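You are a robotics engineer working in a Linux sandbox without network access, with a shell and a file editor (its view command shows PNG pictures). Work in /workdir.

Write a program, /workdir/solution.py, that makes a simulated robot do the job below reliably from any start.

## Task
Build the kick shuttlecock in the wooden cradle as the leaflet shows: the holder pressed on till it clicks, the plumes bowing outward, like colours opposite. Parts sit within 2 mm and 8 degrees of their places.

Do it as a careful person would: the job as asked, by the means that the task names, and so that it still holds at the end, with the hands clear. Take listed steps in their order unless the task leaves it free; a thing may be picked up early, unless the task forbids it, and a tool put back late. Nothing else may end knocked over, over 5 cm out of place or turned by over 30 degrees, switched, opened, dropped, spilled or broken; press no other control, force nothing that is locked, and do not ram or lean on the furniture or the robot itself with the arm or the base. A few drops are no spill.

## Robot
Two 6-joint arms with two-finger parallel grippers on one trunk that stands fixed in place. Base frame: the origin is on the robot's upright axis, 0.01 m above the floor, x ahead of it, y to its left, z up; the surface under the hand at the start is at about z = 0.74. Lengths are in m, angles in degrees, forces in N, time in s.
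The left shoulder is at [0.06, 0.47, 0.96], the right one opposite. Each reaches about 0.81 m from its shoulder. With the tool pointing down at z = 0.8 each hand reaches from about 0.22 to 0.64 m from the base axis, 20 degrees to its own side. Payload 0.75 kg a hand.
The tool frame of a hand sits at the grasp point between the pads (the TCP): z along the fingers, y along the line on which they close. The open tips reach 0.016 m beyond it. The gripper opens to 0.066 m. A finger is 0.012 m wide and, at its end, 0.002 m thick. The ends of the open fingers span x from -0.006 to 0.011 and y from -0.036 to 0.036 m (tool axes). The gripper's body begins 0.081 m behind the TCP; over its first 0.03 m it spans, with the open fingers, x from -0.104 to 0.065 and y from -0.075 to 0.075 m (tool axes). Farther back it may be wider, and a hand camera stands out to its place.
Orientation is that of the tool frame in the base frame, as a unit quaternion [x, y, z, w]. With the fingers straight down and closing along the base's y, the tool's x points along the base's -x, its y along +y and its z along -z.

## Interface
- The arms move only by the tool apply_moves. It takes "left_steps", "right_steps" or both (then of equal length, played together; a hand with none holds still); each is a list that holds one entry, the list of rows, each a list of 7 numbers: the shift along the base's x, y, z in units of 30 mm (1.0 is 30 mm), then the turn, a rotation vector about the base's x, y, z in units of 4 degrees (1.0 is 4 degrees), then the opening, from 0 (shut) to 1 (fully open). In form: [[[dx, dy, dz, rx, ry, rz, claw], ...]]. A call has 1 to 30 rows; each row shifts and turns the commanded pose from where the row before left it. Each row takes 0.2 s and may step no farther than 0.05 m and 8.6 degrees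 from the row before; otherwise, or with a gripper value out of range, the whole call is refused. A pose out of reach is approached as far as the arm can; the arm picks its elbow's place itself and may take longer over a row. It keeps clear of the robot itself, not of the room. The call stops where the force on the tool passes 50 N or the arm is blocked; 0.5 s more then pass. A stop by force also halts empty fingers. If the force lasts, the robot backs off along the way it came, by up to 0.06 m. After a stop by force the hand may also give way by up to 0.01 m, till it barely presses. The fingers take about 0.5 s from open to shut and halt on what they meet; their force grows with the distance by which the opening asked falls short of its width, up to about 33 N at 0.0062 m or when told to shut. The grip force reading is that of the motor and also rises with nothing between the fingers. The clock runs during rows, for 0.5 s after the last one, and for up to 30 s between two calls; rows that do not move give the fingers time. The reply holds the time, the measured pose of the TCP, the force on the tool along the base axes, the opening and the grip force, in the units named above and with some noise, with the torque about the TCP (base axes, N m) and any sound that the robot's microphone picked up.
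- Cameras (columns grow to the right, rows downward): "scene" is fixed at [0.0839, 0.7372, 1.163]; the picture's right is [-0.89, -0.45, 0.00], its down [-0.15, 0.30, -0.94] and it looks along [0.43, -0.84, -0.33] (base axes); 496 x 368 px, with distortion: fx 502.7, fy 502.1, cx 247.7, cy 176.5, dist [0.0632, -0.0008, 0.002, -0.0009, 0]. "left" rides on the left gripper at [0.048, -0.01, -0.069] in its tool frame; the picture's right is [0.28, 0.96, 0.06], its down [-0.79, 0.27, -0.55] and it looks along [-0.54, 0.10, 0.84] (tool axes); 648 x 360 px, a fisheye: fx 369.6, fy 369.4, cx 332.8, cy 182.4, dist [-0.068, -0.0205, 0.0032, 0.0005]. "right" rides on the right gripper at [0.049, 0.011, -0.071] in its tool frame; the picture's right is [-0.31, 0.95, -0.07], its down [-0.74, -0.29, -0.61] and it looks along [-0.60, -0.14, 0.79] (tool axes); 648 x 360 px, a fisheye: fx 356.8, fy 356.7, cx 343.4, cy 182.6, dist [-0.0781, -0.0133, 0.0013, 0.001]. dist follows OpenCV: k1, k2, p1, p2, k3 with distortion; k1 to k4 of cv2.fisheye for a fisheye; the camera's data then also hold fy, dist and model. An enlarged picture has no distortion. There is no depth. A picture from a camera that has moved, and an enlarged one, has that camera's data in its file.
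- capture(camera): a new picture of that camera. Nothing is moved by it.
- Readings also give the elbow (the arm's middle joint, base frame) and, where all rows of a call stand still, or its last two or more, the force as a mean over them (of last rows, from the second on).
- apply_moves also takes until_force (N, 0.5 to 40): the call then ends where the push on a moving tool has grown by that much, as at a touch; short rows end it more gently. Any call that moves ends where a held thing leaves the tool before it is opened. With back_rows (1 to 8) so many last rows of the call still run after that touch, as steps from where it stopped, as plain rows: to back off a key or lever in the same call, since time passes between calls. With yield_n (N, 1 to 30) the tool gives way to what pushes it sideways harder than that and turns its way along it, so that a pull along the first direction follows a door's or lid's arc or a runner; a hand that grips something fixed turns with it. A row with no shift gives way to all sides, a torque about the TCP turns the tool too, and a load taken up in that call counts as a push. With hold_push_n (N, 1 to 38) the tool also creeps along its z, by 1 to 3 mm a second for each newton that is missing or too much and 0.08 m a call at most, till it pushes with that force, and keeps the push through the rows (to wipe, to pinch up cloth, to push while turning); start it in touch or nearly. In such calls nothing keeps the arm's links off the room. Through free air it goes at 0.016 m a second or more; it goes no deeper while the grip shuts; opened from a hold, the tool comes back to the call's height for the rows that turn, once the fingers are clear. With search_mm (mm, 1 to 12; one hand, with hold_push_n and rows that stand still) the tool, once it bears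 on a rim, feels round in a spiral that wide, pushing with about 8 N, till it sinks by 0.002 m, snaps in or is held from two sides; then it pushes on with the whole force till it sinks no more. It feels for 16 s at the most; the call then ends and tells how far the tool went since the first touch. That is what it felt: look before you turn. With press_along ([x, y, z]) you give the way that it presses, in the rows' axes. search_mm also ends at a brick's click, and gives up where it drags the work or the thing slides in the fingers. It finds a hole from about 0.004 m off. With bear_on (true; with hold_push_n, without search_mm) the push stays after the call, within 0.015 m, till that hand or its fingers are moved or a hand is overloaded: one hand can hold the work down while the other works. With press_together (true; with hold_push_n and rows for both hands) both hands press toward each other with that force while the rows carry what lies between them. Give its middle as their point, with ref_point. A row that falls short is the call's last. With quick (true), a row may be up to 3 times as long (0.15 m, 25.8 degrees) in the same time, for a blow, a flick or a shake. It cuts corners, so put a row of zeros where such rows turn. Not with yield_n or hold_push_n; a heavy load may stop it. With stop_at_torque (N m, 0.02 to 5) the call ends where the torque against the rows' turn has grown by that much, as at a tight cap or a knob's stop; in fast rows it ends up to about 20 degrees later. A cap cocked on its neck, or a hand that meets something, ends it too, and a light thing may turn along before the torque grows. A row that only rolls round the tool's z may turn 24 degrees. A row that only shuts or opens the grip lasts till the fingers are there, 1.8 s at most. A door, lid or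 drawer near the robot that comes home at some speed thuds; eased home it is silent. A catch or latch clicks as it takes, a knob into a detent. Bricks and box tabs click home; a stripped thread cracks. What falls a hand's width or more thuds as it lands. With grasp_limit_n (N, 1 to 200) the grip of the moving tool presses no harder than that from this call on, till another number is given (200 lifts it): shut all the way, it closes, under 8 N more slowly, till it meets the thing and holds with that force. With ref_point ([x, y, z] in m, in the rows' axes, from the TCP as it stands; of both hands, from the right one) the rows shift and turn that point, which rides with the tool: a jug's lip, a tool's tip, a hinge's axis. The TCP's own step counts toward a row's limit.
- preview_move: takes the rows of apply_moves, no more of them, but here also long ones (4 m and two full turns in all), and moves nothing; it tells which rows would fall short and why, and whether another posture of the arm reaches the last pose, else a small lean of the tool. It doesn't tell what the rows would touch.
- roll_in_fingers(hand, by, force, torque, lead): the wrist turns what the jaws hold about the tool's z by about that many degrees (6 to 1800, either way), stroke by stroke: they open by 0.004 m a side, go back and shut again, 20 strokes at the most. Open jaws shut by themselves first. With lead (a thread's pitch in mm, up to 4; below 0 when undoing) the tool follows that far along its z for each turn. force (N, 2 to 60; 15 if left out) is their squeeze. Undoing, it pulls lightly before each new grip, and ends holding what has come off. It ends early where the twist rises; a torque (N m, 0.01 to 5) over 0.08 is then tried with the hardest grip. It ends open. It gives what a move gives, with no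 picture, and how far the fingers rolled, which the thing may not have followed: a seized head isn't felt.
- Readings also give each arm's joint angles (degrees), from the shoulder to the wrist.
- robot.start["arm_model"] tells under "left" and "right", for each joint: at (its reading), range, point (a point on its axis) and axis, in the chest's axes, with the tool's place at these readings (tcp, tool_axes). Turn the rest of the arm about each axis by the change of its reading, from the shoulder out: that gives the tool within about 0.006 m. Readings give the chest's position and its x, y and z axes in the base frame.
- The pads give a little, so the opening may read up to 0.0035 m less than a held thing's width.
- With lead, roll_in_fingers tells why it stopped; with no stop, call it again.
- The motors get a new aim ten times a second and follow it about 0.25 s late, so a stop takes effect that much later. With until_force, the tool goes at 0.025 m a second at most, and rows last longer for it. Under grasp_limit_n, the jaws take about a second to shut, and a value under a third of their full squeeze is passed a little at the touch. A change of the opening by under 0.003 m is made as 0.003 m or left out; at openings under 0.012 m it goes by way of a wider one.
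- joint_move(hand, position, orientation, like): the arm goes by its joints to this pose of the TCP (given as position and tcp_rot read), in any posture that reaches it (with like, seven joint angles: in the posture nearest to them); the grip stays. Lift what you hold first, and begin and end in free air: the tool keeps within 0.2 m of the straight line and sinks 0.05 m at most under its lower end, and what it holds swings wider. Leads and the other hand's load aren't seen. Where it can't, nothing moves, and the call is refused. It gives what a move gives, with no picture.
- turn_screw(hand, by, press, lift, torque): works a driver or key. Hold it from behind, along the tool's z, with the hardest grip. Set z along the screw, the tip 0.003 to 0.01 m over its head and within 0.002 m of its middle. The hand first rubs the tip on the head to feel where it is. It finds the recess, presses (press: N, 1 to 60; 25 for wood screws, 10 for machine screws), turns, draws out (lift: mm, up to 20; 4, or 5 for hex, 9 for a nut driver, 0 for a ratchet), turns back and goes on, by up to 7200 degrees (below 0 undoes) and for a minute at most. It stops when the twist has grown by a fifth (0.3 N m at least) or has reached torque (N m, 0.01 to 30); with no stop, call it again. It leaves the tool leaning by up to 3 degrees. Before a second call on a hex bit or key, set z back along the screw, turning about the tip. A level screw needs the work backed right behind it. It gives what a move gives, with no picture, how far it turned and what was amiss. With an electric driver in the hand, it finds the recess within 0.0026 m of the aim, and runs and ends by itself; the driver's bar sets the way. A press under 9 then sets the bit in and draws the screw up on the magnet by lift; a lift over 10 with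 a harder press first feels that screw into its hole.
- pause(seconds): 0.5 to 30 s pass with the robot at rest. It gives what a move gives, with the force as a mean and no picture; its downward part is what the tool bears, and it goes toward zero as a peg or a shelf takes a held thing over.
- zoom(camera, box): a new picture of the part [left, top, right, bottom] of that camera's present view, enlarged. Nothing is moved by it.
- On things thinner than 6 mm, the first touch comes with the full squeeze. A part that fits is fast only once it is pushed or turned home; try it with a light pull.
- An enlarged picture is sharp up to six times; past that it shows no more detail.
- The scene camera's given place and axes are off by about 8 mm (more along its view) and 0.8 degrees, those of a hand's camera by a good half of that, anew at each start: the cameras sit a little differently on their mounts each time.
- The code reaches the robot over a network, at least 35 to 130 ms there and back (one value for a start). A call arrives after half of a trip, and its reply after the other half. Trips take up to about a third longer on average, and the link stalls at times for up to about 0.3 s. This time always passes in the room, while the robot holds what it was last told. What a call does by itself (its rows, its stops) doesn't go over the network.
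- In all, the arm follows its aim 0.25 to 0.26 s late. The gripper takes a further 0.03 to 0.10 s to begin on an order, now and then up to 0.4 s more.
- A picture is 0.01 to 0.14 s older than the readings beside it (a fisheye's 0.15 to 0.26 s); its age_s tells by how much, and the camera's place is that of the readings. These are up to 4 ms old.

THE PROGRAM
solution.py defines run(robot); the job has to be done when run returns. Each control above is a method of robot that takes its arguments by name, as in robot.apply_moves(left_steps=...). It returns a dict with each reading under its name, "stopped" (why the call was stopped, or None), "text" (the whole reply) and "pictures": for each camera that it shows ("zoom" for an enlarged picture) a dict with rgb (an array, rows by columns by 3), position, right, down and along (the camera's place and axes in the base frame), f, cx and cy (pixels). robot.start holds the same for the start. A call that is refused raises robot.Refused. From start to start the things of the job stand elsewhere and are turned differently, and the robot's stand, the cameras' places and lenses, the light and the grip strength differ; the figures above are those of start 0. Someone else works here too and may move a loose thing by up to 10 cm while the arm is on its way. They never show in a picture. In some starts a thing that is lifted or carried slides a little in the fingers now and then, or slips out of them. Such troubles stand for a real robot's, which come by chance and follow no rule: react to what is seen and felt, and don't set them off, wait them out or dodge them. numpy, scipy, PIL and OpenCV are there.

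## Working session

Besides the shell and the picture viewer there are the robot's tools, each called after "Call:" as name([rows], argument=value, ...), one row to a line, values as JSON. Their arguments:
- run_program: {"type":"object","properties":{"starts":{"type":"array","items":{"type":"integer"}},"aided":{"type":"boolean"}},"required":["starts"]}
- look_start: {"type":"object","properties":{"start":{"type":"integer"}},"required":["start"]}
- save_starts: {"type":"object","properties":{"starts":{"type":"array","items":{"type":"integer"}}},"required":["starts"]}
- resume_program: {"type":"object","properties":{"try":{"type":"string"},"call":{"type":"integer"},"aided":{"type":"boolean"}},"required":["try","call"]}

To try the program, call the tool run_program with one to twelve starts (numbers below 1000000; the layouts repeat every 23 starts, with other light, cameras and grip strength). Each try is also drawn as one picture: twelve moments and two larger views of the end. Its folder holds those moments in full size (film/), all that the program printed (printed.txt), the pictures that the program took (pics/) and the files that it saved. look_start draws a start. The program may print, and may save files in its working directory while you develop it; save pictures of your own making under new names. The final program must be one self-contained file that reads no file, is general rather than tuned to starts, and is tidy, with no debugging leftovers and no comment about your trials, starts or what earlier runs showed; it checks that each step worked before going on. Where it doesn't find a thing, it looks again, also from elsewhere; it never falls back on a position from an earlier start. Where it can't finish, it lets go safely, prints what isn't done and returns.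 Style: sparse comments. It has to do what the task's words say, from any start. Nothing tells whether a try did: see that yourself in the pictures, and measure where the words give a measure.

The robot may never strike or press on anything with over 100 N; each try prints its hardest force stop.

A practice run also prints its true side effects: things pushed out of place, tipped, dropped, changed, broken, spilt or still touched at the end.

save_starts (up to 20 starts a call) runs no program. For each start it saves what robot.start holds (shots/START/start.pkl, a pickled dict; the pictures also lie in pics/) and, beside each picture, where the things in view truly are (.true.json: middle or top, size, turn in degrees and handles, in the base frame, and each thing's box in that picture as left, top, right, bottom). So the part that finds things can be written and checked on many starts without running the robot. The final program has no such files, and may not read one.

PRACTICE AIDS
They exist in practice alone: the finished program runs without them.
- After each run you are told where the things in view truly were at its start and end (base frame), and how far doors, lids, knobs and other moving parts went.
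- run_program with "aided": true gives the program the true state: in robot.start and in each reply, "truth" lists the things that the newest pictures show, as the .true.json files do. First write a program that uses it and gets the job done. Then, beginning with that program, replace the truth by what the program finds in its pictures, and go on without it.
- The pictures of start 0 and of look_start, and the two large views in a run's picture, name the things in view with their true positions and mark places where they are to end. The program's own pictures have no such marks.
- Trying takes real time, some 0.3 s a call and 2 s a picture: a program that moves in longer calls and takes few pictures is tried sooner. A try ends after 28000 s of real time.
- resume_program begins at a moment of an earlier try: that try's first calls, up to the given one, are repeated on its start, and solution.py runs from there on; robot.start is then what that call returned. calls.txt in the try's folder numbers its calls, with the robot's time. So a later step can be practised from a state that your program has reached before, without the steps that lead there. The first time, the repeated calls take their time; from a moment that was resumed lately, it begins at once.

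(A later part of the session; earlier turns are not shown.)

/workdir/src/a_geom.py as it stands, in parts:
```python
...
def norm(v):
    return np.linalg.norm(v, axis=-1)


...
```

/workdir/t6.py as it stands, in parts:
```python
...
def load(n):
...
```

```bash
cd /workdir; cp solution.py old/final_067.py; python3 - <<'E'
from PIL import Image
a=Image.open('runs/067_start123/pics/000_right.png').resize((1296,720),Image.LANCZOS);a.save('/tmp/m.png')
E
cat src/h_job.py
```

```text
# ---------------------------------------------------------------- the bench

SURVEY = np.radians([
    (15, -5, 110, -10, 70, -70), (15, 5, 110, -35, 35, -50), (15, 40, 40, 30, 115, -25), (15, 25, 75, -10, 110, -10),
    (60, 45, 40, -40, 80, -10), (50, 15, 85, 10, 85, -45), (50, 0, 115, 40, 40, -5), (20, 15, 90, 20, 90, 10),
    (15, 5, 100, 10, 100, 20), (15, 5, 105, 35, 45, 25), (60, 15, 80, -15, 100, 30), (35, 35, 50, 10, 60, 105),
    (70, 30, 60, -40, 95, 145)])
SPIN = turn('z', np.arange(0, 360, 15) * DEG)


class Bench:
    """The arms, the parts and the room round them."""

    def __init__(self, robot):
        self.arms = {side: Arm(robot, side) for side in SIDES}
        self.arms['left'].other, self.arms['right'].other = self.arms['right'], self.arms['left']
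        self.cradle, self.foot, self.holder = Cradle(), Foot(), Holder()
        self.washer = Disc('steel washer', 'steel', 13.76, 2, 9)
        self.red, self.yellow = Disc('red disc', 'red', 17.65, 3, 11), Disc('yellow disc', 'yellow', 17.65, 3, 14)
        self.plumes = [Plume(vane) for vane in ('pink', 'pink', 'green', 'green')]
        self.parts = [self.cradle, self.foot, self.holder, self.red, self.yellow, *self.plumes, self.washer]
        self.order = [self.foot, self.washer, self.red, self.yellow, self.holder, *self.plumes]
        self.decoys, self.marks, self.table, self.edges, self.room = [], None, 0.745, None, np.zeros((0, 3))
        self.postures, self.rng = SURVEY, np.random.default_rng(0)

    @property
    def clicked(self):
        """Whether the holder has clicked, which makes it one with the foot and the discs."""
        return any(arm.clicked for arm in self.arms.values())

    def known(self):
        return [p for p in self.parts if p.T is not None] + self.decoys

    def loose(self):
        return [p for p in self.order if p.T is not None and p.seat is None and not p.hand]

    def seated(self):
        return [p for p in self.order if p.seat is not None]

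    def where(self, part):
        return self.arms[part.hand].T @ part.T if part.hand else part.T

    def skin(self, part):
        return apply(self.where(part), part.shape.skin * part.scale)

    def seats(self, part):
        """What a part goes on, and its free seats there."""
        if part not in self.plumes:
            base, floor = (self.cradle, FLOOR) if part is self.foot or self.clicked else (self.foot, 0)
            return base, shifted(SPIN[::6 if part is self.holder else 1], (floor + part.level) * part.mm * UP)
        seats = part.sockets[part.vane == 'pink'::2]
        taken = [p.seat for p in self.seated() if p is not part]
        return self.holder, np.array([T for T in seats if not any(np.allclose(T, other) for other in taken)])

    def crown(self, sockets):
        """The points that plumes will take up in these sockets."""
        plume = self.plumes[0]
        poses = self.cradle.T @ shifted(plume.sockets[sockets], (FLOOR + self.holder.level) * plume.mm * UP)
        return apply(poses, plume.shape.skin * plume.scale).reshape(-1, 3)

    def seat_of(self, part):
        """The seat in which a part sits, or None."""
        base, seats = self.seats(part)
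        for seat, miss in zip(seats, between(seats, inv(base.T) @ part.T)):
            if norm(miss[:2]) < 3 * MM and abs(miss[2]) < 2 * MM and norm(miss[3:6 if part in self.plumes else 5]) < part.lean * DEG:
                return seat
        return None

    def displaced(self, views):
        """The parts, from the top of the stack down, that the views do not show in their seats."""
        seated, out = self.seated(), []
        doubts = {p: SEATED if p in self.plumes else FIRM / 3 for p in seated}
        fit({self.cradle: FIXED, **doubts}, showing(views, self.foot.T[:3, 3] + 0.04 * UP), 3 * MM, self.known(), 1.5 * MM)
        log('  stack', snap('stack', showing(views, self.foot.T[:3, 3] + 0.04 * UP)[::-1]))  # dev
        for part in seated[self.order.index(self.holder) if self.clicked else 0:][::-1]:
            log('   ', part.name, part.match, part.seen, between(part.seat, inv(self.seats(part)[0].T) @ part.T) / MD)  # dev
            if part.belied(FAIR) or self.seat_of(part) is None:
                out.append(part)
            elif part not in self.plumes:
                break
        return out

    def survey(self):
        """Looks over the work area with both hands, each time from other places, and maps what is there."""
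        views, postures = [], self.postures
        self.postures = SURVEY + self.rng.normal(0, [5, 2, 2, 6, 5, 10], SURVEY.shape) * DEG
        for arm in self.arms.values():
            self.go(arm.other, PARK)
            self.spread(arm, OPEN)
            for q in postures[self.space(arm).clearance(postures) > 0.9 * AMPLE]:
                if strain(arm.chain, q) < HOPELESS:
                    self.go(arm, q)
                    views.append(arm.zoom(np.array([0, -0.1, 1]), 0.6))
        if self.marks is None:
            self.marks = calibrate(list(self.arms.values()), views)
        for part in self.displaced(views) if self.seated() else ():
            part.seat = None
        self.recognise(views)
        colour_map.cache_clear()
        blurred_map.cache_clear()
        self.room = room_points(height_map(views, self.table, [p for p in self.parts if p.T is not None]), self.table, self.marks)
        self.edges = table_edges(views, self.cradle.T[:3, 3])
        keep_views(self, views)  # dev

    def recognise(self, views):
        """Finds the cradle and each loose part in these views."""
        first = self.cradle.T is None
        for part in self.parts[not first:]:
            twins = [p for p in self.parts if p.name == part.name and p.seat is None]
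            if part in twins[:1]:
                others = [p for p in self.known() if p not in twins]
                hints = [T for p in twins for T in (p.T, *p.aims) if T is not None]
                count = len(twins) + (2 - len(self.decoys[:2])) * (part is self.washer)
                found = part.search(views, self.table - (0.02 if part is self.cradle else 0.004), others, hints, count, first)
                for twin in twins:
                    twin.T = None
                for twin, body in zip(twins, self.washers(found) if part is self.washer else found):
                    twin.T, twin.scale = part.upright(body.T), body.scale
            if self.cradle.T is None:
                raise Trouble('the cradle is not to be seen')
            self.table = self.cradle.T[2, 3]
        if first:
            known = [p for p in self.parts if p.T is not None]
            scale = np.median([p.scale for p in known])
            for part in self.parts:
                part.scale = scale
            for part in known:
                fit({part: freedom(part.T)}, showing(views, part.T[:3, 3]), 2 * MM, known)
            yaw = np.arctan2(self.cradle.T[1, 0], self.cradle.T[0, 0])
            self.cradle.T = self.cradle.T @ turn('z', wrap(yaw, np.pi / 2) - yaw)
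            self.table = self.cradle.T[2, 3]

    def washers(self, found):
        """The washer lies beside the coloured discs; steel discs that lie beside each other belong to another kit."""
        def beside(body, others):
            return sum(norm(o.T[:3, 3] - body.T[:3, 3]) < 0.082 for o in others if o is not body and o.T is not None)

        steel = [b for b in found if b.match > SURE] + self.decoys
        merit = {b: b.match - GOOD + beside(b, (self.red, self.yellow)) / 5 - beside(b, steel) / 2 for b in found}
        best = [b for b in sorted(found, key=merit.get) if merit[b] > 0 and b.match > 0.5][-1:]
        self.decoys = [b for b in steel if b not in best]
        return best

    def space(self, arm, part=None, beside=None, opening=None):
        """The room of an arm as things stand or, given a part, for pinching that; beside stands for the other arm."""
        points, load = [self.room], None
        for body in self.known():
            if body is not part and body.hand == arm.side:
                load = apply(body.T, thinned(body.shape.skin * body.scale, 5 * MM))
            elif body is not part:
                points.append(self.skin(body))
        if beside is not None or not part:
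            points.append(arm_points(arm.other, arm.other.q) if beside is None else beside)
        narrow = round(part.opening - STROKE if part else arm.gap, 3)
        wide = max(opening or narrow + STROKE * bool(part), narrow)
        return Space(arm, self.table, self.edges, np.concatenate(points), hand_shape(wide, wide - narrow), load)

    def cramped(self, arm, opening=None):
        return self.space(arm, opening=opening).clearance(arm.q[None])[0] < AMPLE / 2

    def go(self, arm, q):
        if np.isnan(q).any():
            raise Trouble(f'a pose is out of the {arm.side} arm\'s reach')
        if np.abs(q - arm.q).max() > 2 * DEG:
            for stop in self.space(arm).path(q):
                arm.swing(stop)

    def spread(self, arm, opening):
        if opening > arm.opening and self.cramped(arm, opening):
            self.go(arm, PARK)
        arm.grip(opening)

    def watch(self, part, point, rival, poses, nearest):
        """Puts the free hand's camera where it sees a held part at the first of these tool poses, clear of all of them."""
        arm = self.arms[part.hand]
        postures = [q for q in (arm.q, *arm.chain.ik(np.array(poses))) if not np.isnan(q).any()]
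        screens = [Body(hand_shape(round(arm.gap, 3)), poses[0])] + [p for p in self.plumes if p.seat is not None]
        heights = np.linspace(0, 1, 12) ** 2 * 2 * part.shape.middle[2] / MM
        marks = np.r_[apply(poses[0] @ part.T, [part.axis_at(h)[:3, 3] for h in heights]), point + square(12, 0) * MM]
        room = cKDTree(self.room)

        def hides(eye):
            hidden = room.query(np.linspace(marks, eye, 40), distance_upper_bound=4 * MM)[0].min(0) < 1
            for body in screens:
                local = apply(inv(body.T), np.r_[marks, [eye]]) / body.scale
                hidden |= body.shape.crossed(local[:-1], local[-1], 2.5 * MM).any(1)
            return hidden

        self.spread(arm.other, OPEN)
        space = self.space(arm.other, beside=np.concatenate([arm_points(arm, q) for q in postures]))
        self.go(arm.other, space.viewpoint(point, rival, hides, nearest))


# ---------------------------------------------------------------- handling the parts

HOVER = 0.024


class Lost(Trouble):
    def __init__(self, part):
        super().__init__(f'the {part.name} is not where it was expected')


class Handler(Bench):
    def prospects(self, part, seats):
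        """For each arm and grasp, the cost of getting the part from there into one of the seats."""
        G, awkward = grasps(part).held, grasps(part).held_cost
        handover = handover_cost(part, G, G)
        best = direct = {arm: awkward + self.seating(arm, part, seats[:, None] @ G).min(0) for arm in self.arms.values()}
        for _ in range(3):
            best = {arm: np.minimum(direct[arm], awkward + (handover + best[arm.other]).min(1)) for arm in direct}
        log('  direct', np.array([d.min() for d in direct.values()]))  # dev
        return best

    def seating(self, arm, part, poses, beside=None):
        """The cost of putting a part in, for each tool pose at which it would be in its seat."""
        cost = self.space(arm, part, beside).cost(shifted(poses, part.rest * part.mm * UP), HOVER + (part.entry - part.rest) * part.mm)
        # Fingers that open against another plume can catch on it and carry the shuttlecock off.
        for plume in (p for p in self.seated() if p in self.plumes):
            able = cost < HOPELESS
            cost[able] += 2 * tightness(hand_clearance(poses[able], hand_shape(part.opening), self.skin(plume)))
        return cost

    def best_pick(self, part, prospects, limit=HOPELESS):
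        """The cost, arm, grasp and opening of the best way to pick a part up."""
        best, skin = (limit, None, None, None), thinned(part.shape.skin * part.scale, 8 * MM)
        for askew in part.skews:
            for arm, onward in prospects.items():
                if onward.min() + abs(askew) / 8 < best[0]:
                    g = grasps(part, askew) if askew else grasps(part)
                    cost = g.first_cost + (onward - g.held_cost)[g.becomes]
                    able, space = cost < best[0], self.space(arm, part, opening=g.opening)
                    if able.any():
                        cost[able] += space.cost(part.T @ g.first[able], 0.04, 0.022)
                        able = cost < best[0]
                        cost[able] += space.shove(apply(part.T, skin), apply(part.T @ g.swing[able], skin)) / (3 * MM)
                    if cost.min() < best[0]:
                        best = cost.min(), arm, g.first[cost.argmin()], g.opening
        return best

    def look_at(self, arm, body):
        return arm.look(apply(self.where(body), body.shape.middle), body.shape.radius + 12 * MM)

    def close_on(self, arm, part, grasp):
        """From a little way off, brings the open fingers round a part by sight and shuts them, slowly if it has to turn."""
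        body = Body(part.shape, self.where(part), part.scale)
        others = [p for p in self.known() if p is not part]
        for spread, reach, back, within in ((NEAR, 5, 16, 1.5), (FIRM, 2, 5, 1), (FIRM, 2, 0, 0.6), (FIRM, 2, 0, 0.8)):
            view = self.look_at(arm, body)
            fit({body: spread}, [view], reach * MM, others, 0.01 * MM)
            log('  close', part.name, body.match, round(body.seen), between(self.where(part), body.T) / MD, snap('close', [view]))  # dev
            if body.belied(FAIR if spread is NEAR else FAINT):
                raise Lost(part)
            goal = backed(body.T @ grasp, back * MM)
            lowest = apply(goal, np.concatenate(hand_shape(arm.opening).pieces))[:, 2].min()
            if not arm.settle(shifted(goal, max(self.table + 0.2 * MM - lowest, 0) * UP), PINCH, within * MM, 5):
                raise Trouble(f'something keeps the {arm.side} hand from the {part.name}')
        askew = arm.opening > part.opening + MM
        while askew and arm.opening > 7 * MM:
            arm.grip(arm.opening - 3.2 * MM)
        arm.grip(0, part.squeeze)
        part.T, part.hand = inv(arm.T) @ body.T, arm.side
        part.T = part.pinched()

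    def refit(self, part, views, reach, wobble, starts, stack=()):
        """Fits a part and the stack to the views; where the part matches badly, it is tried from other starts too."""
        doubts = {part: HELD if part.hand else SEATED, **{p: FIXED if p is self.cradle else FIRM for p in stack}}
        first, best, choice = {p: p.T for p in doubts}, -1, None
        for k, T in enumerate([part.T, *starts]):
            for p in doubts:
                p.T = T if p is part else first[p]
            fit(doubts, views, (10 + k % 2 * 10) * MM if k else reach, self.known(), wobble)
            if part.merit > best:
< truncated lines 276-334 >
...   if self.space(giver.other, part, arm_points(giver, q[0, k], False)).clearance(p[:, k]).min() > 0.9 * AMPLE:
                    log('handover', cost[k], q[0, k] / DEG, p[0, k] / DEG, places[k], apply(grasp, PINCH) / MM)  # dev
                    return q[0, k]
        raise Trouble(f'there is no room to hand the {part.name} over')

    def hand_over(self, part, grasp):
        """Passes a part to the other hand, unless that sees it lie otherwise than was planned for."""
        giver, posture = self.arms[part.hand], self.meeting(part, grasp)
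        taker, planned = giver.other, part.T @ grasp
        self.go(taker, PARK)
        taker.grip(part.opening)
        self.go(giver, posture)
        self.go(taker, taker.chain.ik(backed(giver.T @ planned, 0.05)))
        self.check_hold(part, True)
        change = between(planned, part.T @ grasp)
        if norm(change[:3]) < 12 * MM and norm(change[3:]) < 10 * DEG:
            self.go(taker, taker.chain.ik(backed(giver.T @ planned, 0.05)))
            held = part.T
            self.close_on(taker, part, grasp)
            if not part.fills(taker.gap) or taker.gap > part.width * part.mm + 2 * MM:
                part.T, part.hand = held, giver.side
                raise Trouble(f'the {taker.side} hand has not got hold of the {part.name}')
            giver.grip(part.opening)
            giver.glide(backed(giver.T, 0.045))
            self.check_hold(part, True)

    def regrasp(self, part, seats, prospects):
        """Hands a part to and fro until it can go into one of the seats; gives that seat's number."""
        for _ in range(6):
            arm = self.arms[part.hand]
            direct = self.seating(arm, part, seats @ inv(part.T))
            taken = self.takings(part, prospects[arm.other])
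            log('  direct or taken', direct.min(), taken.min())  # dev
            if direct.min() < min(taken.min() + 0.5, HOPELESS):
                return direct.argmin()
            if taken.min() < HOPELESS:
                self.hand_over(part, grasps(part).held[taken.argmin()])
        raise Trouble(f'no grasp gets the {part.name} into its place')

    def put_down(self, part):
        """Lays a held part on a free spot of the table, as flat as the grasp allows."""
        arm = self.arms[part.hand]
        self.go(arm.other, PARK)
        space, skin = self.space(arm, part, self.crown(range(4))), apply(part.T, thinned(part.shape.skin * part.scale, 0.01))
        x, y, heading, lean = self.rng.uniform((0.25, -0.4, 0, -50 * DEG), (0.6, 0.4, 2 * np.pi, 50 * DEG), (20000, 4)).T
        T = turn('z', heading) @ turn('y', np.pi + lean)
        solid = np.r_[apply(part.T, np.concatenate(part.shape.pieces) * part.scale), space.corners]
        height = self.table + 1.5 * MM - reduce(np.minimum, (T[:, 2, :3] @ corner for corner in solid))
        T = shifted(T, np.c_[x, y, height])
        ground = cKDTree(space.coarse.data[:, :2])
        room = reduce(np.minimum, (np.minimum(ground.query(laid, distance_upper_bound=0.04)[0], -overhang(self.edges, laid) / 2)
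                                   for laid in (apply(T, point)[:, :2] for point in skin)))
        cost = 300 * (height - height.min()) + np.exp(2.5 - room / 0.01) + 3 * strain(arm.chain, arm.chain.ik(T))
        best = np.argsort(cost)[:300]
        T, cost = T[best], cost[best] + space.cost(T[best], 0.04)
        log('put down', part.name, cost.min(), T[cost.argmin(), :3, 2:].T.ravel(), height[best][cost.argmin()] - self.table, room[best][cost.argmin()])  # dev
        if cost.min() > HOPELESS:
            raise Trouble(f'there is no room to put the {part.name} down')
        self.go(arm, arm.chain.ik(shifted(T[cost.argmin()], 0.04 * UP)))
        arm.settle(T[cost.argmin()], PINCH, 2 * MM, 3)
        part.T, part.hand = self.where(part), None
        arm.grip(part.opening + STROKE)
        arm.glide(short_of(arm.T))

    def free_hands(self, keep=()):
        """Gets the hands clear of things; a part that is still held is looked at anew if it is one to keep, else put down."""
        held = {self.arms[p.hand]: p for p in self.parts if p.hand}
        for arm in sorted(self.arms.values(), key=held.__contains__):
            if arm in held and not held[arm].fills(arm.gap):
                part = held.pop(arm)
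                part.T = part.hand = None
            if arm not in held and not arm.opening:
                arm.grip(round(max(arm.gap, 3 * MM) + STROKE, 3))
            if self.cramped(arm):
                arm.glide(shifted(arm.T, 0.03 * UP) if arm in held else backed(arm.T, 0.04) if held else short_of(arm.T))
        for arm, part in held.items():
            if part in keep:
                self.check_hold(part)
            else:
                self.put_down(part)


# ---------------------------------------------------------------- the job

PATIENCE = 10


class Job(Handler):
    def due(self):
        """The like parts of the first step that is not done."""
        rest = [p for p in self.order if p.seat is None]
        return [p for p in rest if p.name == rest[0].name]

    def measure(self, part, base, seat, reach, earlier=()):
        """Fits a part and the stack to a picture from each hand; gives its offset from the seat, and the pictures."""
        middle = (self.where(part)[:3, 3] + apply(base.T, seat[:3, 3])) / 2 + min(part.shape.middle[2], 0.04) * UP
        views = [arm.look(middle, min(part.shape.radius + 0.03, 0.075)) for arm in self.arms.values()]
        stack = [self.cradle] + [p for p in self.seated() if p in (self.foot, self.yellow, self.holder)][-2:]
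        self.refit(part, [*earlier, *views], reach, 1.5 * MM, part.slips(20) if part.hand else part.aims, stack)
        if part.match < FAIR or part.hand and not part.fills(self.arms[part.hand].gap):
            raise Lost(part)
        if base.belied(FAINT):
            raise Lost(base)
        miss = between(seat, inv(base.T) @ self.where(part))
        log('    off', miss / MD, *([self.arms[part.hand].wrench[:3], part.pivot / MM] if part.hand else []))  # dev
        return miss, {view.side: view for view in views}

    def insert(self, part, base, seat):
        """Brings a held part down to where it is let go or pressed, while the other hand watches."""
        arm, entry, rest = self.arms[part.hand], part.entry * part.mm, part.rest * part.mm
        mouth = apply(base.T, seat[:3, 3] + entry * UP)

        def goal(height):
            return base.T @ shifted(seat, height * UP) @ inv(part.T)

        def new_view(rival, earlier=()):
            self.watch(part, mouth, rival, [goal(entry), goal(rest), backed(goal(rest), 0.045), goal(entry + HOVER)], 0.085)
            return self.measure(part, base, seat, 5 * MM, earlier)[1][arm.other.side]

        def step(height, within, tries, earlier=()):
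            target = goal(height)
            if height < entry:
                target = shifted(arm.T, apply(target, part.T[:3, 3]) - self.where(part)[:3, 3])
            elif self.seating(arm, part, goal(0), arm_points(arm.other, arm.other.q)) > 2 * planned + 4:
                raise Trouble(f'the {part.name} has turned in the fingers')
            arm.settle(target, part.T[:3, 3], np.array(within) * MM, tries)
            return self.measure(part, base, seat, 1.5 * MM, earlier)

        def lined_up(side):
            miss = step(rest if rest > entry else entry + 2.5 * MM, (0.45, 0.45, 1), 6, [side])[0]
            return norm(miss[:2]) < 0.6 * MM and miss[2] < entry + 4 * MM

        def enters():
            for _ in range(2):
                miss = step(entry - 4 * MM, (1, 1, 1.5), 1)[0]
                if miss[2] < entry - min(entry / 5, 2 * MM) and norm(miss[:2]) < 2.2 * MM:
                    return True
                if norm(miss[:2]) > 1.5 * MM:
                    break
            return norm(miss[:2]) < 0.8 * MM and part is self.holder

        planned = self.seating(arm, part, goal(0))
        hover = shifted(goal(entry + HOVER), base.T[:3, :2] @ (2.5 * seat[:2, 3]))
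        self.go(arm.other, PARK)
        self.go(arm, arm.chain.ik(hover))
        new_view(apply(goal(entry), arm.mount[:3, 3]))
        log('insert', part.name, arm.side, planned, arm.q / DEG, arm.other.q / DEG)  # dev
        for _ in range(4):
            side = step(entry + 8 * MM, (2, 2, 3), 4)[1][arm.other.side]
            new_view(side.T[:3, 3], [side])
            if any(lined_up(side) for _ in range(4)) and (rest > entry or enters()):
                break
            arm.other.failures.append(arm.other.T)
        else:
            raise Trouble(f'the {part.name} does not go in')
        if part in self.plumes:
            arm.glide(shifted(arm.T, apply(goal(0), part.T[:3, 3]) - self.where(part)[:3, 3]))

    def release(self, part, base, seat):
        """Lets go of a part and draws back; the holder is first pressed till it clicks, the foot if it lies on the ring."""
        arm, point, pinch = self.arms[part.hand], part.T[:3, 3], part.pivot

        def height():
            part.T = part.aims[0]
            return self.measure(part, base, seat, 3 * MM)[0][2]

        def way_home():
            return apply(base.T @ seat, pinch) - apply(arm.T, PINCH)

        part.T, part.hand = self.where(part), None
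        for force in (16, 24, 32, 40) if part is self.holder else ():
            arm.press(point, force, way_home())
            if self.clicked or way_home()[2] > 4 * MM:
                break
        arm.grip(part.opening)
        for force in (22, 28, 32) if part is self.foot else ():
            if height() < 1.2 * MM:
                break
            arm.grip(0)
            arm.press(point, force, way_home())
            arm.grip(part.opening)
        arm.glide(backed(arm.T, 0.045))
        height()
        if self.seat_of(part) is None:
            raise Trouble(f'the {part.name} is not in its place')

    def easiest_pick(self, part, limit=HOPELESS):
        return self.best_pick(part, {arm: grasps(part).held_cost for arm in self.arms.values()}, limit)

    def in_the_way(self, part):
        """Whether a part lies loose where the shuttlecock is built."""
        return part in self.loose() and norm(self.skin(part)[:, :2] - self.cradle.T[:2, 3]).min() < 21 * part.mm

    def hemmed_in(self, part):
        """Whether a loose plume will be much harder to pick up from under those that go in before it."""
        if part not in self.plumes or part not in self.loose():
            return False
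        room, limit = self.room, self.easiest_pick(part)[0] + 3.5
        self.room = np.r_[room, self.crown([1, 3] + [0] * (part.vane == 'green'))]
        later, self.room = self.easiest_pick(part, limit)[0], room
        log('  hemmed', part.name, limit, later) if later >= limit else 0  # dev
        return limit <= later < HOPELESS

    def make_room(self, setbacks):
        """Lays parts of later steps aside where they would hinder the work or be hindered by it."""
        for part in self.order:
            if part not in self.due() and (self.in_the_way(part) or setbacks < 4 and self.seated() and self.hemmed_in(part)):
                self.take(part, *self.easiest_pick(part))
                self.lift(part)
                self.put_down(part)
                self.survey()

    def mount(self, choices):
        """Puts one of these like parts in its place; the far socket is filled before the near one."""
        base, seats = self.seats(choices[0])
        seats = seats[seats[:, 0, 3] > seats[:, 0, 3].max() - MM]
        part = max(choices, key=lambda p: bool(p.hand))
        prospects = self.prospects(part, base.T @ seats)
        if not part.hand:
            choices = [p for p in choices if self.in_the_way(p)] or choices
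            picks = {p: self.best_pick(p, prospects) for p in choices if p.T is not None}
            if not picks:
                raise Trouble(f'the {part.name} is not to be seen')
            part = min(picks, key=lambda p: picks[p][0])
            self.take(part, *picks[part])
            misses = norm(between(base.T @ seats, self.where(part)) / doubt(6, 15)[:6])
            if part is self.holder and self.clicked and misses.min() < 1:
                return self.release(part, base, seats[misses.argmin()])
            self.lift(part)
        seat = seats[self.regrasp(part, base.T @ seats, prospects)]
        checkpoint(self, 'held ' + part.name)  # dev
        part.aims = base.T @ seat @ part.outcomes()
        self.insert(part, base, seat)
        self.release(part, base, seat)
        for arm in self.arms.values():
            arm.failures.clear()

    def tick_off(self):
        """Notes which of the parts that are due have been seen in their seats."""
        for part in (p for p in self.loose() if p in self.due()):
            if part not in self.plumes:
                yaw = angle_about(part.T[:3, 2], part.T[:3, 0], self.cradle.T[:3, 0])
                part.T = part.T @ turn('z', yaw if part.shape.round else yaw - wrap(yaw, np.pi / 2))
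            part.seat = self.seat_of(part)
            checkpoint(self, 'done ' + part.name) if part.seat is not None else 0  # dev

    def build(self, setbacks):
        """Takes stock, goes through the leaflet's steps from the first that is not done, and takes stock again."""
        self.free_hands(self.due() if setbacks % 3 else ())
        if not any(p.hand for p in self.parts):
            if not DEV.pop('known', False):  # dev
              self.survey()  # dedent
            if not setbacks and any(p.T is None for p in self.parts):
                self.survey()
            self.tick_off()
            self.make_room(setbacks)
        if self.due():
            while self.due():
                self.mount(self.due())
                self.tick_off()
                if self.seated() == [self.foot]:
                    self.make_room(0)
            self.survey()
            self.tick_off()
        for part in self.due():
            raise Trouble(f'the {part.name} has not stayed in its place')

    def withdraw(self):
        self.free_hands()
        for arm in self.arms.values():
            self.go(arm, PARK)
            arm.grip(OPEN)


def run(robot):
    Job = dev_job  # dev
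    job, failures = Job(robot), Counter()

    def works(action, *arguments):
        try:
            action(*arguments)
        except Exception as trouble:
            print('Trouble:', trouble)
            log('TROUBLE', trouble, where_raised())  # dev
            for arm in job.arms.values():
                arm.failures.append(arm.T)
            return False
        return True

    while not works(job.build, failures[len(job.seated())]):
        failures[len(job.seated())] += 1
        if max(failures.values()) == PATIENCE:
            break
    if not any(works(job.withdraw) for _ in range(4)):
        print('Not done: the hands are not clear.')
    missing = [p.name for p in job.order if p.seat is None]
    print('Not done: ' + ', '.join(missing) if missing else 'The shuttlecock is built.')
```

View /tmp/m.png

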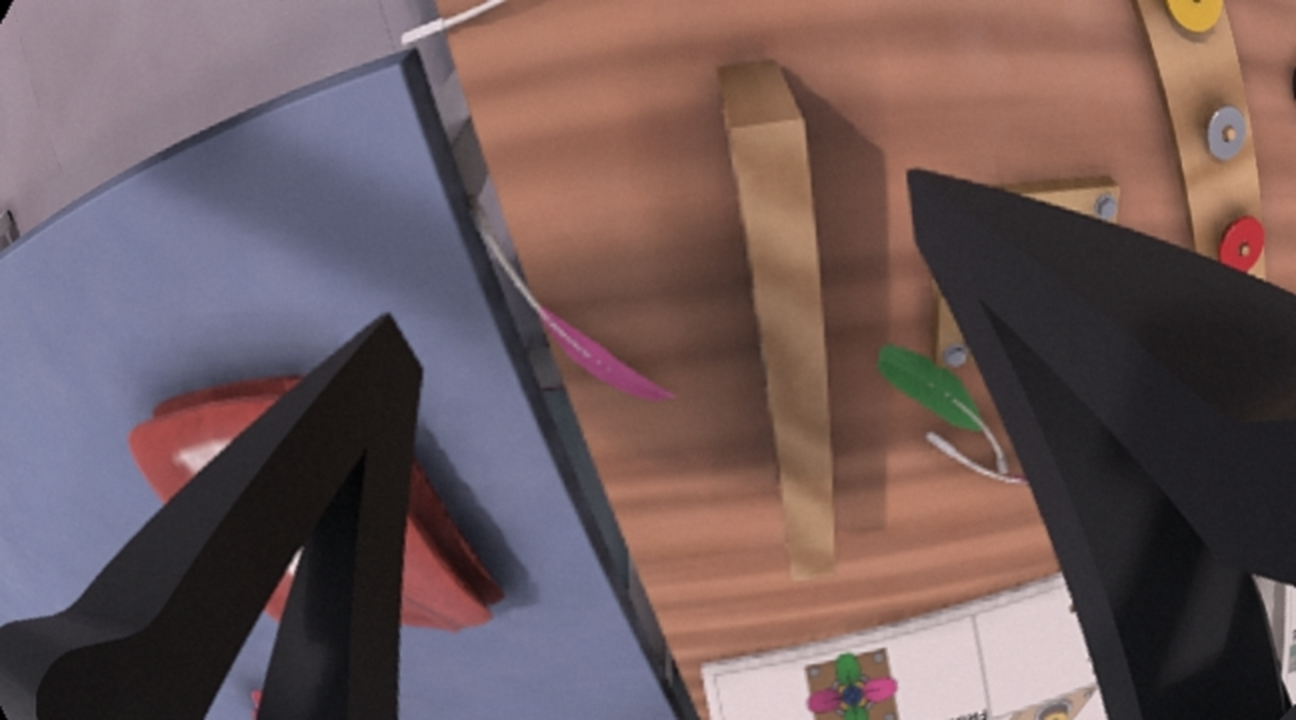

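```bash
cd /workdir && python3 - <<'E'
import json,glob,numpy as np
for f in sorted(glob.glob('runs/067_start123/pics/*.json')):
    if 'true' in f: continue
    d=json.load(open(f))
    n=int(f.split('/')[-1][:3])
    p=np.array(d['position'])
    if np.linalg.norm(p-[0.484,-0.082,0.75])<0.2 and n>80: print(f.split('/')[-1],np.round(p,3),np.round(d['along'],2))
E
sed -n 270,340p src/h_job.py
```

```text
094_zoom.json [ 0.45  -0.082  0.91 ] [ 0.47  0.8  -0.36]
097_zoom.json [ 0.45  -0.082  0.91 ] [ 0.47  0.8  -0.36]
144_zoom.json [0.347 0.009 0.843] [0.77 0.64 0.03]
149_zoom.json [0.347 0.009 0.843] [0.77 0.64 0.03]
156_zoom.json [ 0.47  -0.053  0.88 ] [ 0.28  0.95 -0.15]
164_zoom.json [ 0.47  -0.053  0.88 ] [ 0.28  0.95 -0.15]
169_zoom.json [ 0.47  -0.053  0.88 ] [ 0.28  0.95 -0.15]
238_zoom.json [ 0.464 -0.096  0.906] [ 0.28  0.95 -0.15]
243_zoom.json [ 0.464 -0.096  0.906] [ 0.28  0.95 -0.15]
250_zoom.json [ 0.565 -0.114  0.865] [-0.53  0.85 -0.08]
254_zoom.json [ 0.565 -0.114  0.865] [-0.53  0.85 -0.08]
258_zoom.json [ 0.565 -0.114  0.865] [-0.53  0.85 -0.08]
290_zoom.json [ 0.526 -0.095  0.915] [-0.21  0.96 -0.17]
293_zoom.json [ 0.526 -0.095  0.915] [-0.21  0.96 -0.17]
346_zoom.json [0.407 0.043 0.854] [0.98 0.2  0.06]
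354_zoom.json [ 0.526 -0.089  0.932] [-0.21  0.96 -0.17]
357_zoom.json [ 0.526 -0.089  0.932] [-0.21  0.96 -0.17]
390_zoom.json [ 0.402 -0.117  0.864] [ 0.78  0.15 -0.6 ]
392_zoom.json [ 0.404 -0.115  0.827] [ 0.78  0.14 -0.6 ]
394_zoom.json [ 0.405 -0.113  0.818] [ 0.79  0.14 -0.6 ]
397_zoom.json [ 0.408 -0.113  0.816] [ 0.79  0.14 -0.6 ]
        first, best, choice = {p: p.T for p in doubts}, -1, None
        for k, T in enumerate([part.T, *starts]):
            for p in doubts:
                p.T = T if p is part else first[p]
            fit(doubts, views, (10 + k % 2 * 10) * MM if k else reach, self.known(), wobble)
            if part.merit > best:
                best, choice = part.merit + 0.05, {p: (p.T, p.match, p.seen) for p in doubts}
            if choice[part][1] > SURE - k / 300:
                break
        for p in doubts:
            p.T, p.match, p.seen = choice[p]
        log('  refit', part.name, part.match, round(part.seen), k, np.array([p.match for p in stack]), np.ravel([v.shift / MM for v in views]).round(1), snap(part.name, views, doubts if k else None, wobble))  # dev

    def check_hold(self, part, watched=False):
        """Finds how a part lies in the fingers, from more sides while that is not clear."""
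        arm, expected = self.arms[part.hand], part.T
        views = [self.look_at(a, part) for a in (arm, arm.other)[:1 + watched]]
        while part.fills(arm.gap):
            self.refit(part, views, 5 * MM, np.array([0.01, 1.5, 1.5])[:len(views)] * MM, part.slips((1, 30, 120)[len(views) - 1]))
            log('  hold', arm.gap / MM, between(expected, part.T) / MD, 'pinch', part.pivot / MM)  # dev
            if part.merit > (GOOD, 0.47, FAINT)[len(views) - 1] and part.match > FAIR:
                return
            if len(views) == 3:
                break
            part.T = expected
            self.watch(part, self.skin(part).mean(0), views[-1].T[:3, 3], [arm.T], 0.14)
            views.append(self.look_at(arm.other, part))
        raise Lost(part)

    def take(self, part, cost, arm, grasp, opening):
        if cost >= HOPELESS:
            raise Trouble(f'no hand can take the {part.name} to its place')
        log('pick', part.name, arm.side, cost, opening, apply(grasp, PINCH) / MM, (part.T @ grasp)[:3, 2], arm.chain.ik(part.T @ grasp) / DEG)  # dev
        self.go(arm.other, PARK)
        self.spread(arm, opening)
        self.go(arm, arm.chain.ik(short_of(part.T @ grasp)))
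        self.close_on(arm, part, grasp)

    def lift(self, part):
        arm = self.arms[part.hand]
        arm.glide(shifted(arm.T, 0.035 * UP))
        self.check_hold(part)

    def takings(self, part, onward):
        """The cost of each grasp for the other hand while this one holds the part."""
        G, hand = grasps(part).held, hand_shape(part.opening)
        cost = onward + handover_cost(part, inv(part.T)[None], G)[0]
        likely, rest = np.split(np.argsort(cost), [120])
        cost[rest], relative = np.inf, part.T @ G[likely]
        room = np.minimum(*(hand_clearance(T, hand, hand.points) for T in (relative, inv(relative))))
        cost[likely] += np.where(room > -MM, tightness(room), np.inf)
        log('  room', room[cost[likely].argmin()] / MM)  # dev
        return cost

    def meeting(self, part, grasp):
        """A posture for the holding arm in which the other can take the part with this grasp."""
        giver = self.arms[part.hand]
        places = self.rng.uniform((0.3, -0.2, 0.1), (0.5, 0.2, 0.3), (8000, 3)) + self.table * UP
        given = pose(Rotation.random(8000, self.rng).as_matrix(), places)
        q, p = (arm.chain.ik(np.array([T, backed(T, 0.05)])) for arm, T in ((giver, given), (giver.other, given @ part.T @ grasp)))
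        cost = strain(giver.chain, q).max(0) + strain(giver.other.chain, p).max(0) + 3 * (places[:, 2] - self.table)
        cost += np.exp(2.5 + overhang(self.edges, places) / 0.04) + np.exp(2 - norm(places - self.cradle.T[:3, 3] - 0.1 * UP) / 0.05)
        for k in np.argsort(cost)[:np.sum(cost < HOPELESS)][:150]:
            if self.space(giver, beside=arm_points(giver.other, p[0, k], False)).clearance(q[:, k]).min() > 0.9 * AMPLE:
                if self.space(giver.other, part, arm_points(giver, q[0, k], False)).clearance(p[:, k]).min() > 0.9 * AMPLE:
                    log('handover', cost[k], q[0, k] / DEG, p[0, k] / DEG, places[k], apply(grasp, PINCH) / MM)  # dev
                    return q[0, k]
        raise Trouble(f'there is no room to hand the {part.name} over')

    def hand_over(self, part, grasp):
        """Passes a part to the other hand, unless that sees it lie otherwise than was planned for."""
```

```bash
cd /workdir && cat src/g_plan.py
```

```text
# ---------------------------------------------------------------- planning

PARK = np.radians([0, -10, 90, 0, 90, 0])
AMPLE = 0.02
LINK_RADIUS = 0.045
HOPELESS = 40


def backed(T, by):
    return T @ pose(p=(0, 0, -by))


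def short_of(T):
    return shifted(backed(T, 0.022), 0.03 * UP)


def margin(points):
    """The room left round points of the hand, which grows away from the finger tips."""
    return 0.06 * norm(points - PINCH).clip(0, 0.15)


def hand_clearance(poses, shape, points):
    out = []
    for back in inv(poses):
        x, y, z = local = back[:3, :3] @ points.T + back[:3, 3:]
        near = local.T[(np.maximum(abs(x), abs(y)) < 0.07 - z) & (abs(x + 0.025) < 0.12) & (abs(y) < 0.105) & (z > -0.23)]
        out.append(np.min(shape.gaps(near).min(1) - margin(near), initial=AMPLE))
    return np.array(out)


def tightness(clearance):
    return 2.5 * np.exp(-clearance / (3 * MM))


def strain(chain, q):
    """A cost for postures near a joint's end, a straight elbow or a straight wrist."""
    spare = np.minimum(q - chain.range[:, 0], chain.range[:, 1] - q) / DEG + [0, 2.5, 0, 0, 0, 0]
    _, _, elbow, twist, wrist, roll = np.moveaxis(q / DEG, -1, 0)
    cost = np.exp((8 - spare) / 4).sum(-1) + np.exp((38 - elbow) / 8) + np.exp((20 - wrist) / 6)
    return np.where((spare.min(-1) > 3) & (elbow > 27) & (wrist > 10), cost + (twist / 300) ** 2 + (roll / 400) ** 2, np.inf)


def link_axes(chain, q):
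    shoulder, elbow, wrist = np.moveaxis(chain.links(q), -2, 0)
    return np.concatenate([np.linspace(shoulder, elbow, 8, axis=-2), np.linspace(elbow, wrist, 12, axis=-2)], axis=-2)


def arm_points(arm, q, hand=True):
    ball = LINK_RADIUS * unit(box(*[(-1, 0, 1)] * 3))
    links = (link_axes(arm.chain, q)[:, None] + ball).reshape(-1, 3)
    return np.r_[links, apply(arm.chain.fk(q), hand_shape(round(arm.gap, 3)).skin)] if hand else links


class Space:
    """What one arm has to keep clear of; load holds the points of what it carries, in the tool frame."""

    def __init__(self, arm, table, edges, points, hand, load):
        self.arm, self.chain, self.table, self.edges = arm, arm.chain, table, edges
        self.points, self.hand, self.load = points, hand, load
        self.coarse, self.corners = cKDTree(thinned(points, 8 * MM)), np.concatenate(hand.pieces)

    def off_trunk(self, q):
        """How far the hand and the wrist are from the limit that the robot, by its own model, keeps round its trunk."""
        own = self.arm.nominal
        points = np.concatenate([apply(own.fk(q), self.corners), own.links(q)[:, 2:] - (0.036, 0, 0.036)], axis=1)
        x, _, z = np.moveaxis(points, -1, 0)
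        return np.maximum(x - 0.174, np.minimum(z - 0.914, x - 0.14))

    def clearance(self, q):
        T = self.chain.fk(q)
        tips = cKDTree(T[:, :3, 3])
        near = [points[tips.query(points, distance_upper_bound=r)[0] < r] for points, r in ((self.points, 0.05), (self.coarse.data, 0.24))]
        gaps = [hand_clearance(T, self.hand, np.concatenate(near))[:, None], self.off_trunk(q),
                apply(T, self.corners)[..., 2] - self.table + 4 * MM - 2 * margin(self.corners),
                self.coarse.query(link_axes(self.chain, q), distance_upper_bound=0.08)[0] - LINK_RADIUS - 0.01]
        if self.load is not None:
            load = apply(T, self.load)
            gaps += [self.coarse.query(load, distance_upper_bound=0.03)[0] - 3 * MM, load[..., 2] - self.table]
        return np.concatenate(gaps, axis=1).min(1)

    def dislike(self, poses):
        """A cost for tool poses like those at which something has gone wrong."""
        weight = np.array([2, 2, 2, 15])
        return sum(2 * np.exp(-np.sum(((poses - T) * weight) ** 2, axis=(1, 2))) for T in self.arm.failures)

    def cost(self, poses, rise, back=0.05):
        """How awkward each tool pose is, with the ways straight up and straight back from it."""
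        flat = poses.reshape(-1, 4, 4)
        _, first, copies = np.unique(flat.round(5) + 0, axis=0, return_index=True, return_inverse=True)
        T = flat[first]
        q = self.chain.ik(np.array([T, backed(T, 0.015), shifted(T, 0.5 * rise * UP), backed(T, back), shifted(T, rise * UP)]))
        cost = strain(self.chain, q).max(0) + self.dislike(T)
        sunk = self.table - apply(T, self.corners)[..., 2].min(1)
        # A hand that rests on the table with one finger alone shuts above what lies there.
        cost += np.where(sunk < 6 * MM, (sunk.clip(0, STROKE * abs(T[:, 2, 1])) / (1.2 * MM)) ** 2, np.inf)
        able = cost < HOPELESS
        if able.any():
            cost[able] += sum(share * tightness(self.clearance(q[k, able])) for k, share in enumerate((0.6, 0.3, 0.3)))
        return cost[copies].reshape(poses.shape[:-2])

    def shove(self, start, ends):
        """How far things would be pushed aside by points that go from the start to each of the ends."""
        shares = np.linspace(0.1, 1, 12)[:, None, None]
        hits = cKDTree(self.points).query(start + shares[..., None] * (ends - start) + 5 * MM * UP, distance_upper_bound=3 * MM)[0] < 1
        return np.max(hits * (1.1 - shares) * norm((ends - start)[..., :2]), axis=(0, 2))

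    def exposure(self, q):
        """A cost for carrying the load where it would miss the table if it fell, or as low as thin things that the map misses."""
        load = apply(self.chain.fk(q), thinned(self.load, 0.04))
        return np.clip(overhang(self.edges, load.mean(-2)) / 0.02 + 5, 0, 6) + np.maximum(self.table + 0.1 - load[..., 2].min(-1), 0) / 0.01

    def path(self, goal):
        """Joint positions that lead to the goal, from a road map whose legs are checked as they are needed."""
        rng, ends = np.random.default_rng(0), np.array([self.arm.q, goal])
        poses, at_ends = self.chain.fk(ends), self.clearance(ends)

        def lack(q):
            from_ends = norm(self.chain.fk(q)[:, None, :3, 3] - poses[:, :3, 3])
            wanted = np.minimum(np.min(at_ends - 3 * MM + 0.15 * from_ends, axis=1), 0.8 * AMPLE)
            return np.maximum(wanted - self.clearance(q), 0)

        ways = rng.normal(0.7 * UP, 0.6, (20, 2, 3)) - poses[:, :3, 2] * rng.uniform(0, 1.5, (20, 2, 1))
        raised = self.chain.ik(shifted(poses, ways * rng.uniform(0.02, 0.12, (20, 2, 1))))
        folded = ends + (PARK - ends) * rng.uniform(0, 1, (20, 2, 6)) ** [1, 2, 2, 3, 3, 3]
        midway = ends + (ends[::-1] - ends) * rng.uniform(0, 0.5, (20, 2, 1)) + rng.normal([5, -10, 0, 0, 0, 0], 15, (20, 2, 6)) * DEG
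        stops = np.r_[raised, folded, midway[:0 if self.load is None else None], [[PARK, PARK]]].reshape(-1, 6)
        stops = stops[strain(self.chain, stops) < HOPELESS]
        stops = np.r_[ends, stops[lack(stops) == 0]]
        length, lacks = norm((stops[:, None] - stops) * [40, 40, 30, 14, 14, 9]) + 3, np.full((len(stops),) * 2, -1.0)
        risk = 0 if self.load is None else np.mean([self.exposure(q) for q in np.linspace(stops[:, None], stops, 11)[1::2]], axis=0)
        while True:
            blocked = np.sum(lacks > 0, axis=0)
            cost = length * (1 + risk) + np.where(lacks < 0, length ** 1.5 * blocked.sum() / 200, 10 * (lacks / MM) ** 2)
            route, onward = [0], dijkstra(cost, indices=1, return_predecessors=True)[1]
            while route[-1] != 1:
                route.append(onward[route[-1]])
            legs = lacks[route[:-1], route[1:]]
            if legs.min() >= 0:
                break
            a, b = route[np.argmax((legs < 0) * (1 + blocked[route[1:]] + blocked[route[:-1]])):][:2]
            lacks[a, b] = lacks[b, a] = min(lack(np.linspace(stops[a], stops[b], int(length[a, b]))).max(), AMPLE)
        log('  path', self.arm.side, np.sum(lacks >= 0) // 2, -legs.max() / MM, at_ends / MM) if np.sum(lacks >= 0) > 20 else 0  # dev
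        if legs.max() > 11 * MM:
            raise Trouble(f'the {self.arm.side} arm has no free way')
        return stops[route[1:]]

    def viewpoint(self, point, rival, hides, nearest):
        """A posture that shows a point from the side, across the line of sight of a camera at rival."""
        heading, slope, roll, distance = grid(np.arange(0, 360, 12) * DEG, np.array([12, 22, 34, 48, 65]) * DEG,
                                              np.arange(0, 360, 45) * DEG, np.geomspace(nearest, nearest + 0.16, 4))
        T = pose(p=point) @ turn('z', heading) @ turn('y', np.pi / 2 + slope) @ turn('z', roll)
        T = T @ pose(p=-np.c_[0.03 - 0.38 * distance, 0 * distance, distance])
        q, way_in, eyes = self.chain.ik(T), self.chain.ik(backed(T, 0.06)), apply(T, self.arm.mount[:3, 3])
        sight = unit(eyes - point)
        cost = strain(self.chain, q) + 6 * distance + 2.5 * dot(sight, unit(rival - point)) ** 2 + 3 * (sight[:, 2] - 0.45) ** 2
        cost += strain(self.chain, way_in) / 4 + self.dislike(T)
        best, choice = HOPELESS, None
        for batch in np.array_split(np.argsort(cost)[:1200], 30):
            batch = batch[cost[batch] < best]
            for postures in q, way_in:
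                batch = batch[self.clearance(postures[batch]) > 0.9 * AMPLE] if len(batch) else batch
            for k in batch:
                total = cost[k] + 6 * hides(eyes[k]).mean()
                if total < best:
                    best, choice = total, q[k]
        if choice is None:
            raise Trouble(f'the {self.arm.side} arm has no place to look from')
        return choice


class Grasps:
    """Tool poses in a part's frame that pinch it: first as the fingers meet it, held after it has turned in them."""

    def __init__(self, part, askew):
        height, yaw, lean = grid(part.grips, np.arange(0, 360, 15) * DEG, np.arange(-180, 180, 5 if askew else 10) * DEG)
        axes, tools = np.array([part.axis_at(h) for h in height]), turn('y', np.pi + lean) @ pose(p=-PINCH)
        first, held = axes @ turn('z', yaw) @ turn('x', askew * DEG) @ tools, axes @ turn('z', part.settled(yaw)) @ tools
        self.opening = round(part.opening + abs(askew) / 3 * MM, 3)
        cost = part.awkwardness(height, yaw, lean)
        able = cost < 4.2
        skin = thinned(part.shape.skin * part.scale, 3 * MM)
        for G in (held, *(backed(first, back * MM) for back in (0, 12, 24, 32))):
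            able[able] = hand_clearance(G[able], hand_shape((part if G is held else self).opening - 4 * MM), skin) > 0
        steady = able & (cost < 3) & (abs(yaw - part.settled(yaw)) < DEG)
        self.first, self.first_cost, self.swing = first[able], cost[able] + abs(askew) / 8, first[able] @ inv(held[able])
        self.held, self.held_cost = (grasps(part).held, grasps(part).held_cost) if askew else (first[steady], cost[steady])
        self.becomes = cdist(*((G * [1, 1, 1, 50]).reshape(-1, 16) for G in (held[able], self.held))).argmin(1)


@lru_cache(48)
def grasps(part, askew=0):
    return Grasps(part, askew)


def handover_cost(part, given, taken):
    """A rough cost for each pair of grasps: the hands should face each other, with their fingers apart."""
    fingers = [PINCH + (0, side * (part.width * part.mm / 2 + 0.4 * back), -back) for side in (-1, 1) for back in (0, 0.01, 0.02)]
    apart = reduce(np.minimum, (cdist(apply(given, a), apply(taken, b)) for a in fingers for b in fingers)) > 12 * MM
    return np.where(apart, 1.5 + np.exp((given[:, :3, 2] @ taken[:, :3, 2].T + 0.2) / 0.15), np.inf)
```

```bash
cd /workdir; python3 - <<'E'
from PIL import Image
import glob
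fs=[f for f in sorted(glob.glob('runs/067_start123/pics/*.png')) if 388<=int(f.split('/')[-1][:3])<=404]
print(fs)
im=Image.new('RGB',(1296,1296))
for i,f in enumerate(fs[:4]): im.paste(Image.open(f).resize((648,648)),(i%2*648,i//2*648))
im.save('/tmp/m.png')
E
grep -n "zoom" runs/067_start123/calls.txt | awk '{print NR": "$0}' | sed -n '150,175p'; ls runs/067_start123/pics/*zoom.png | grep -n -E "39[0-9]_"
```

```text
['runs/067_start123/pics/390_zoom.png', 'runs/067_start123/pics/392_zoom.png', 'runs/067_start123/pics/394_zoom.png', 'runs/067_start123/pics/397_zoom.png']
150: 399:399 731.6 s zoom
151: 401:401 735.7 s zoom
152: 403:403 740.7 s zoom
153: 405:405 744.4 s zoom
154: 407:407 746.2 s zoom
155: 409:409 750.7 s zoom
156: 411:411 756.2 s zoom
157: 413:413 762.5 s zoom
158: 416:416 802.7 s zoom
159: 418:418 806.2 s zoom
160: 420:420 810.8 s zoom
161: 422:422 814.3 s zoom
162: 424:424 819.2 s zoom
163: 426:426 823.2 s zoom
164: 428:428 827.3 s zoom
165: 430:430 830.4 s zoom
166: 432:432 833.2 s zoom
167: 434:434 836.7 s zoom
168: 436:436 841.5 s zoom
169: 438:438 848.0 s zoom
170: 440:440 851.9 s zoom
171: 443:443 862.1 s zoom
172: 445:445 865.6 s zoom
173: 447:447 870.3 s zoom
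174: 449:449 873.7 s zoom
175: 451:451 878.6 s zoom
130:runs/067_start123/pics/390_zoom.png
131:runs/067_start123/pics/392_zoom.png
132:runs/067_start123/pics/394_zoom.png
133:runs/067_start123/pics/397_zoom.png
```

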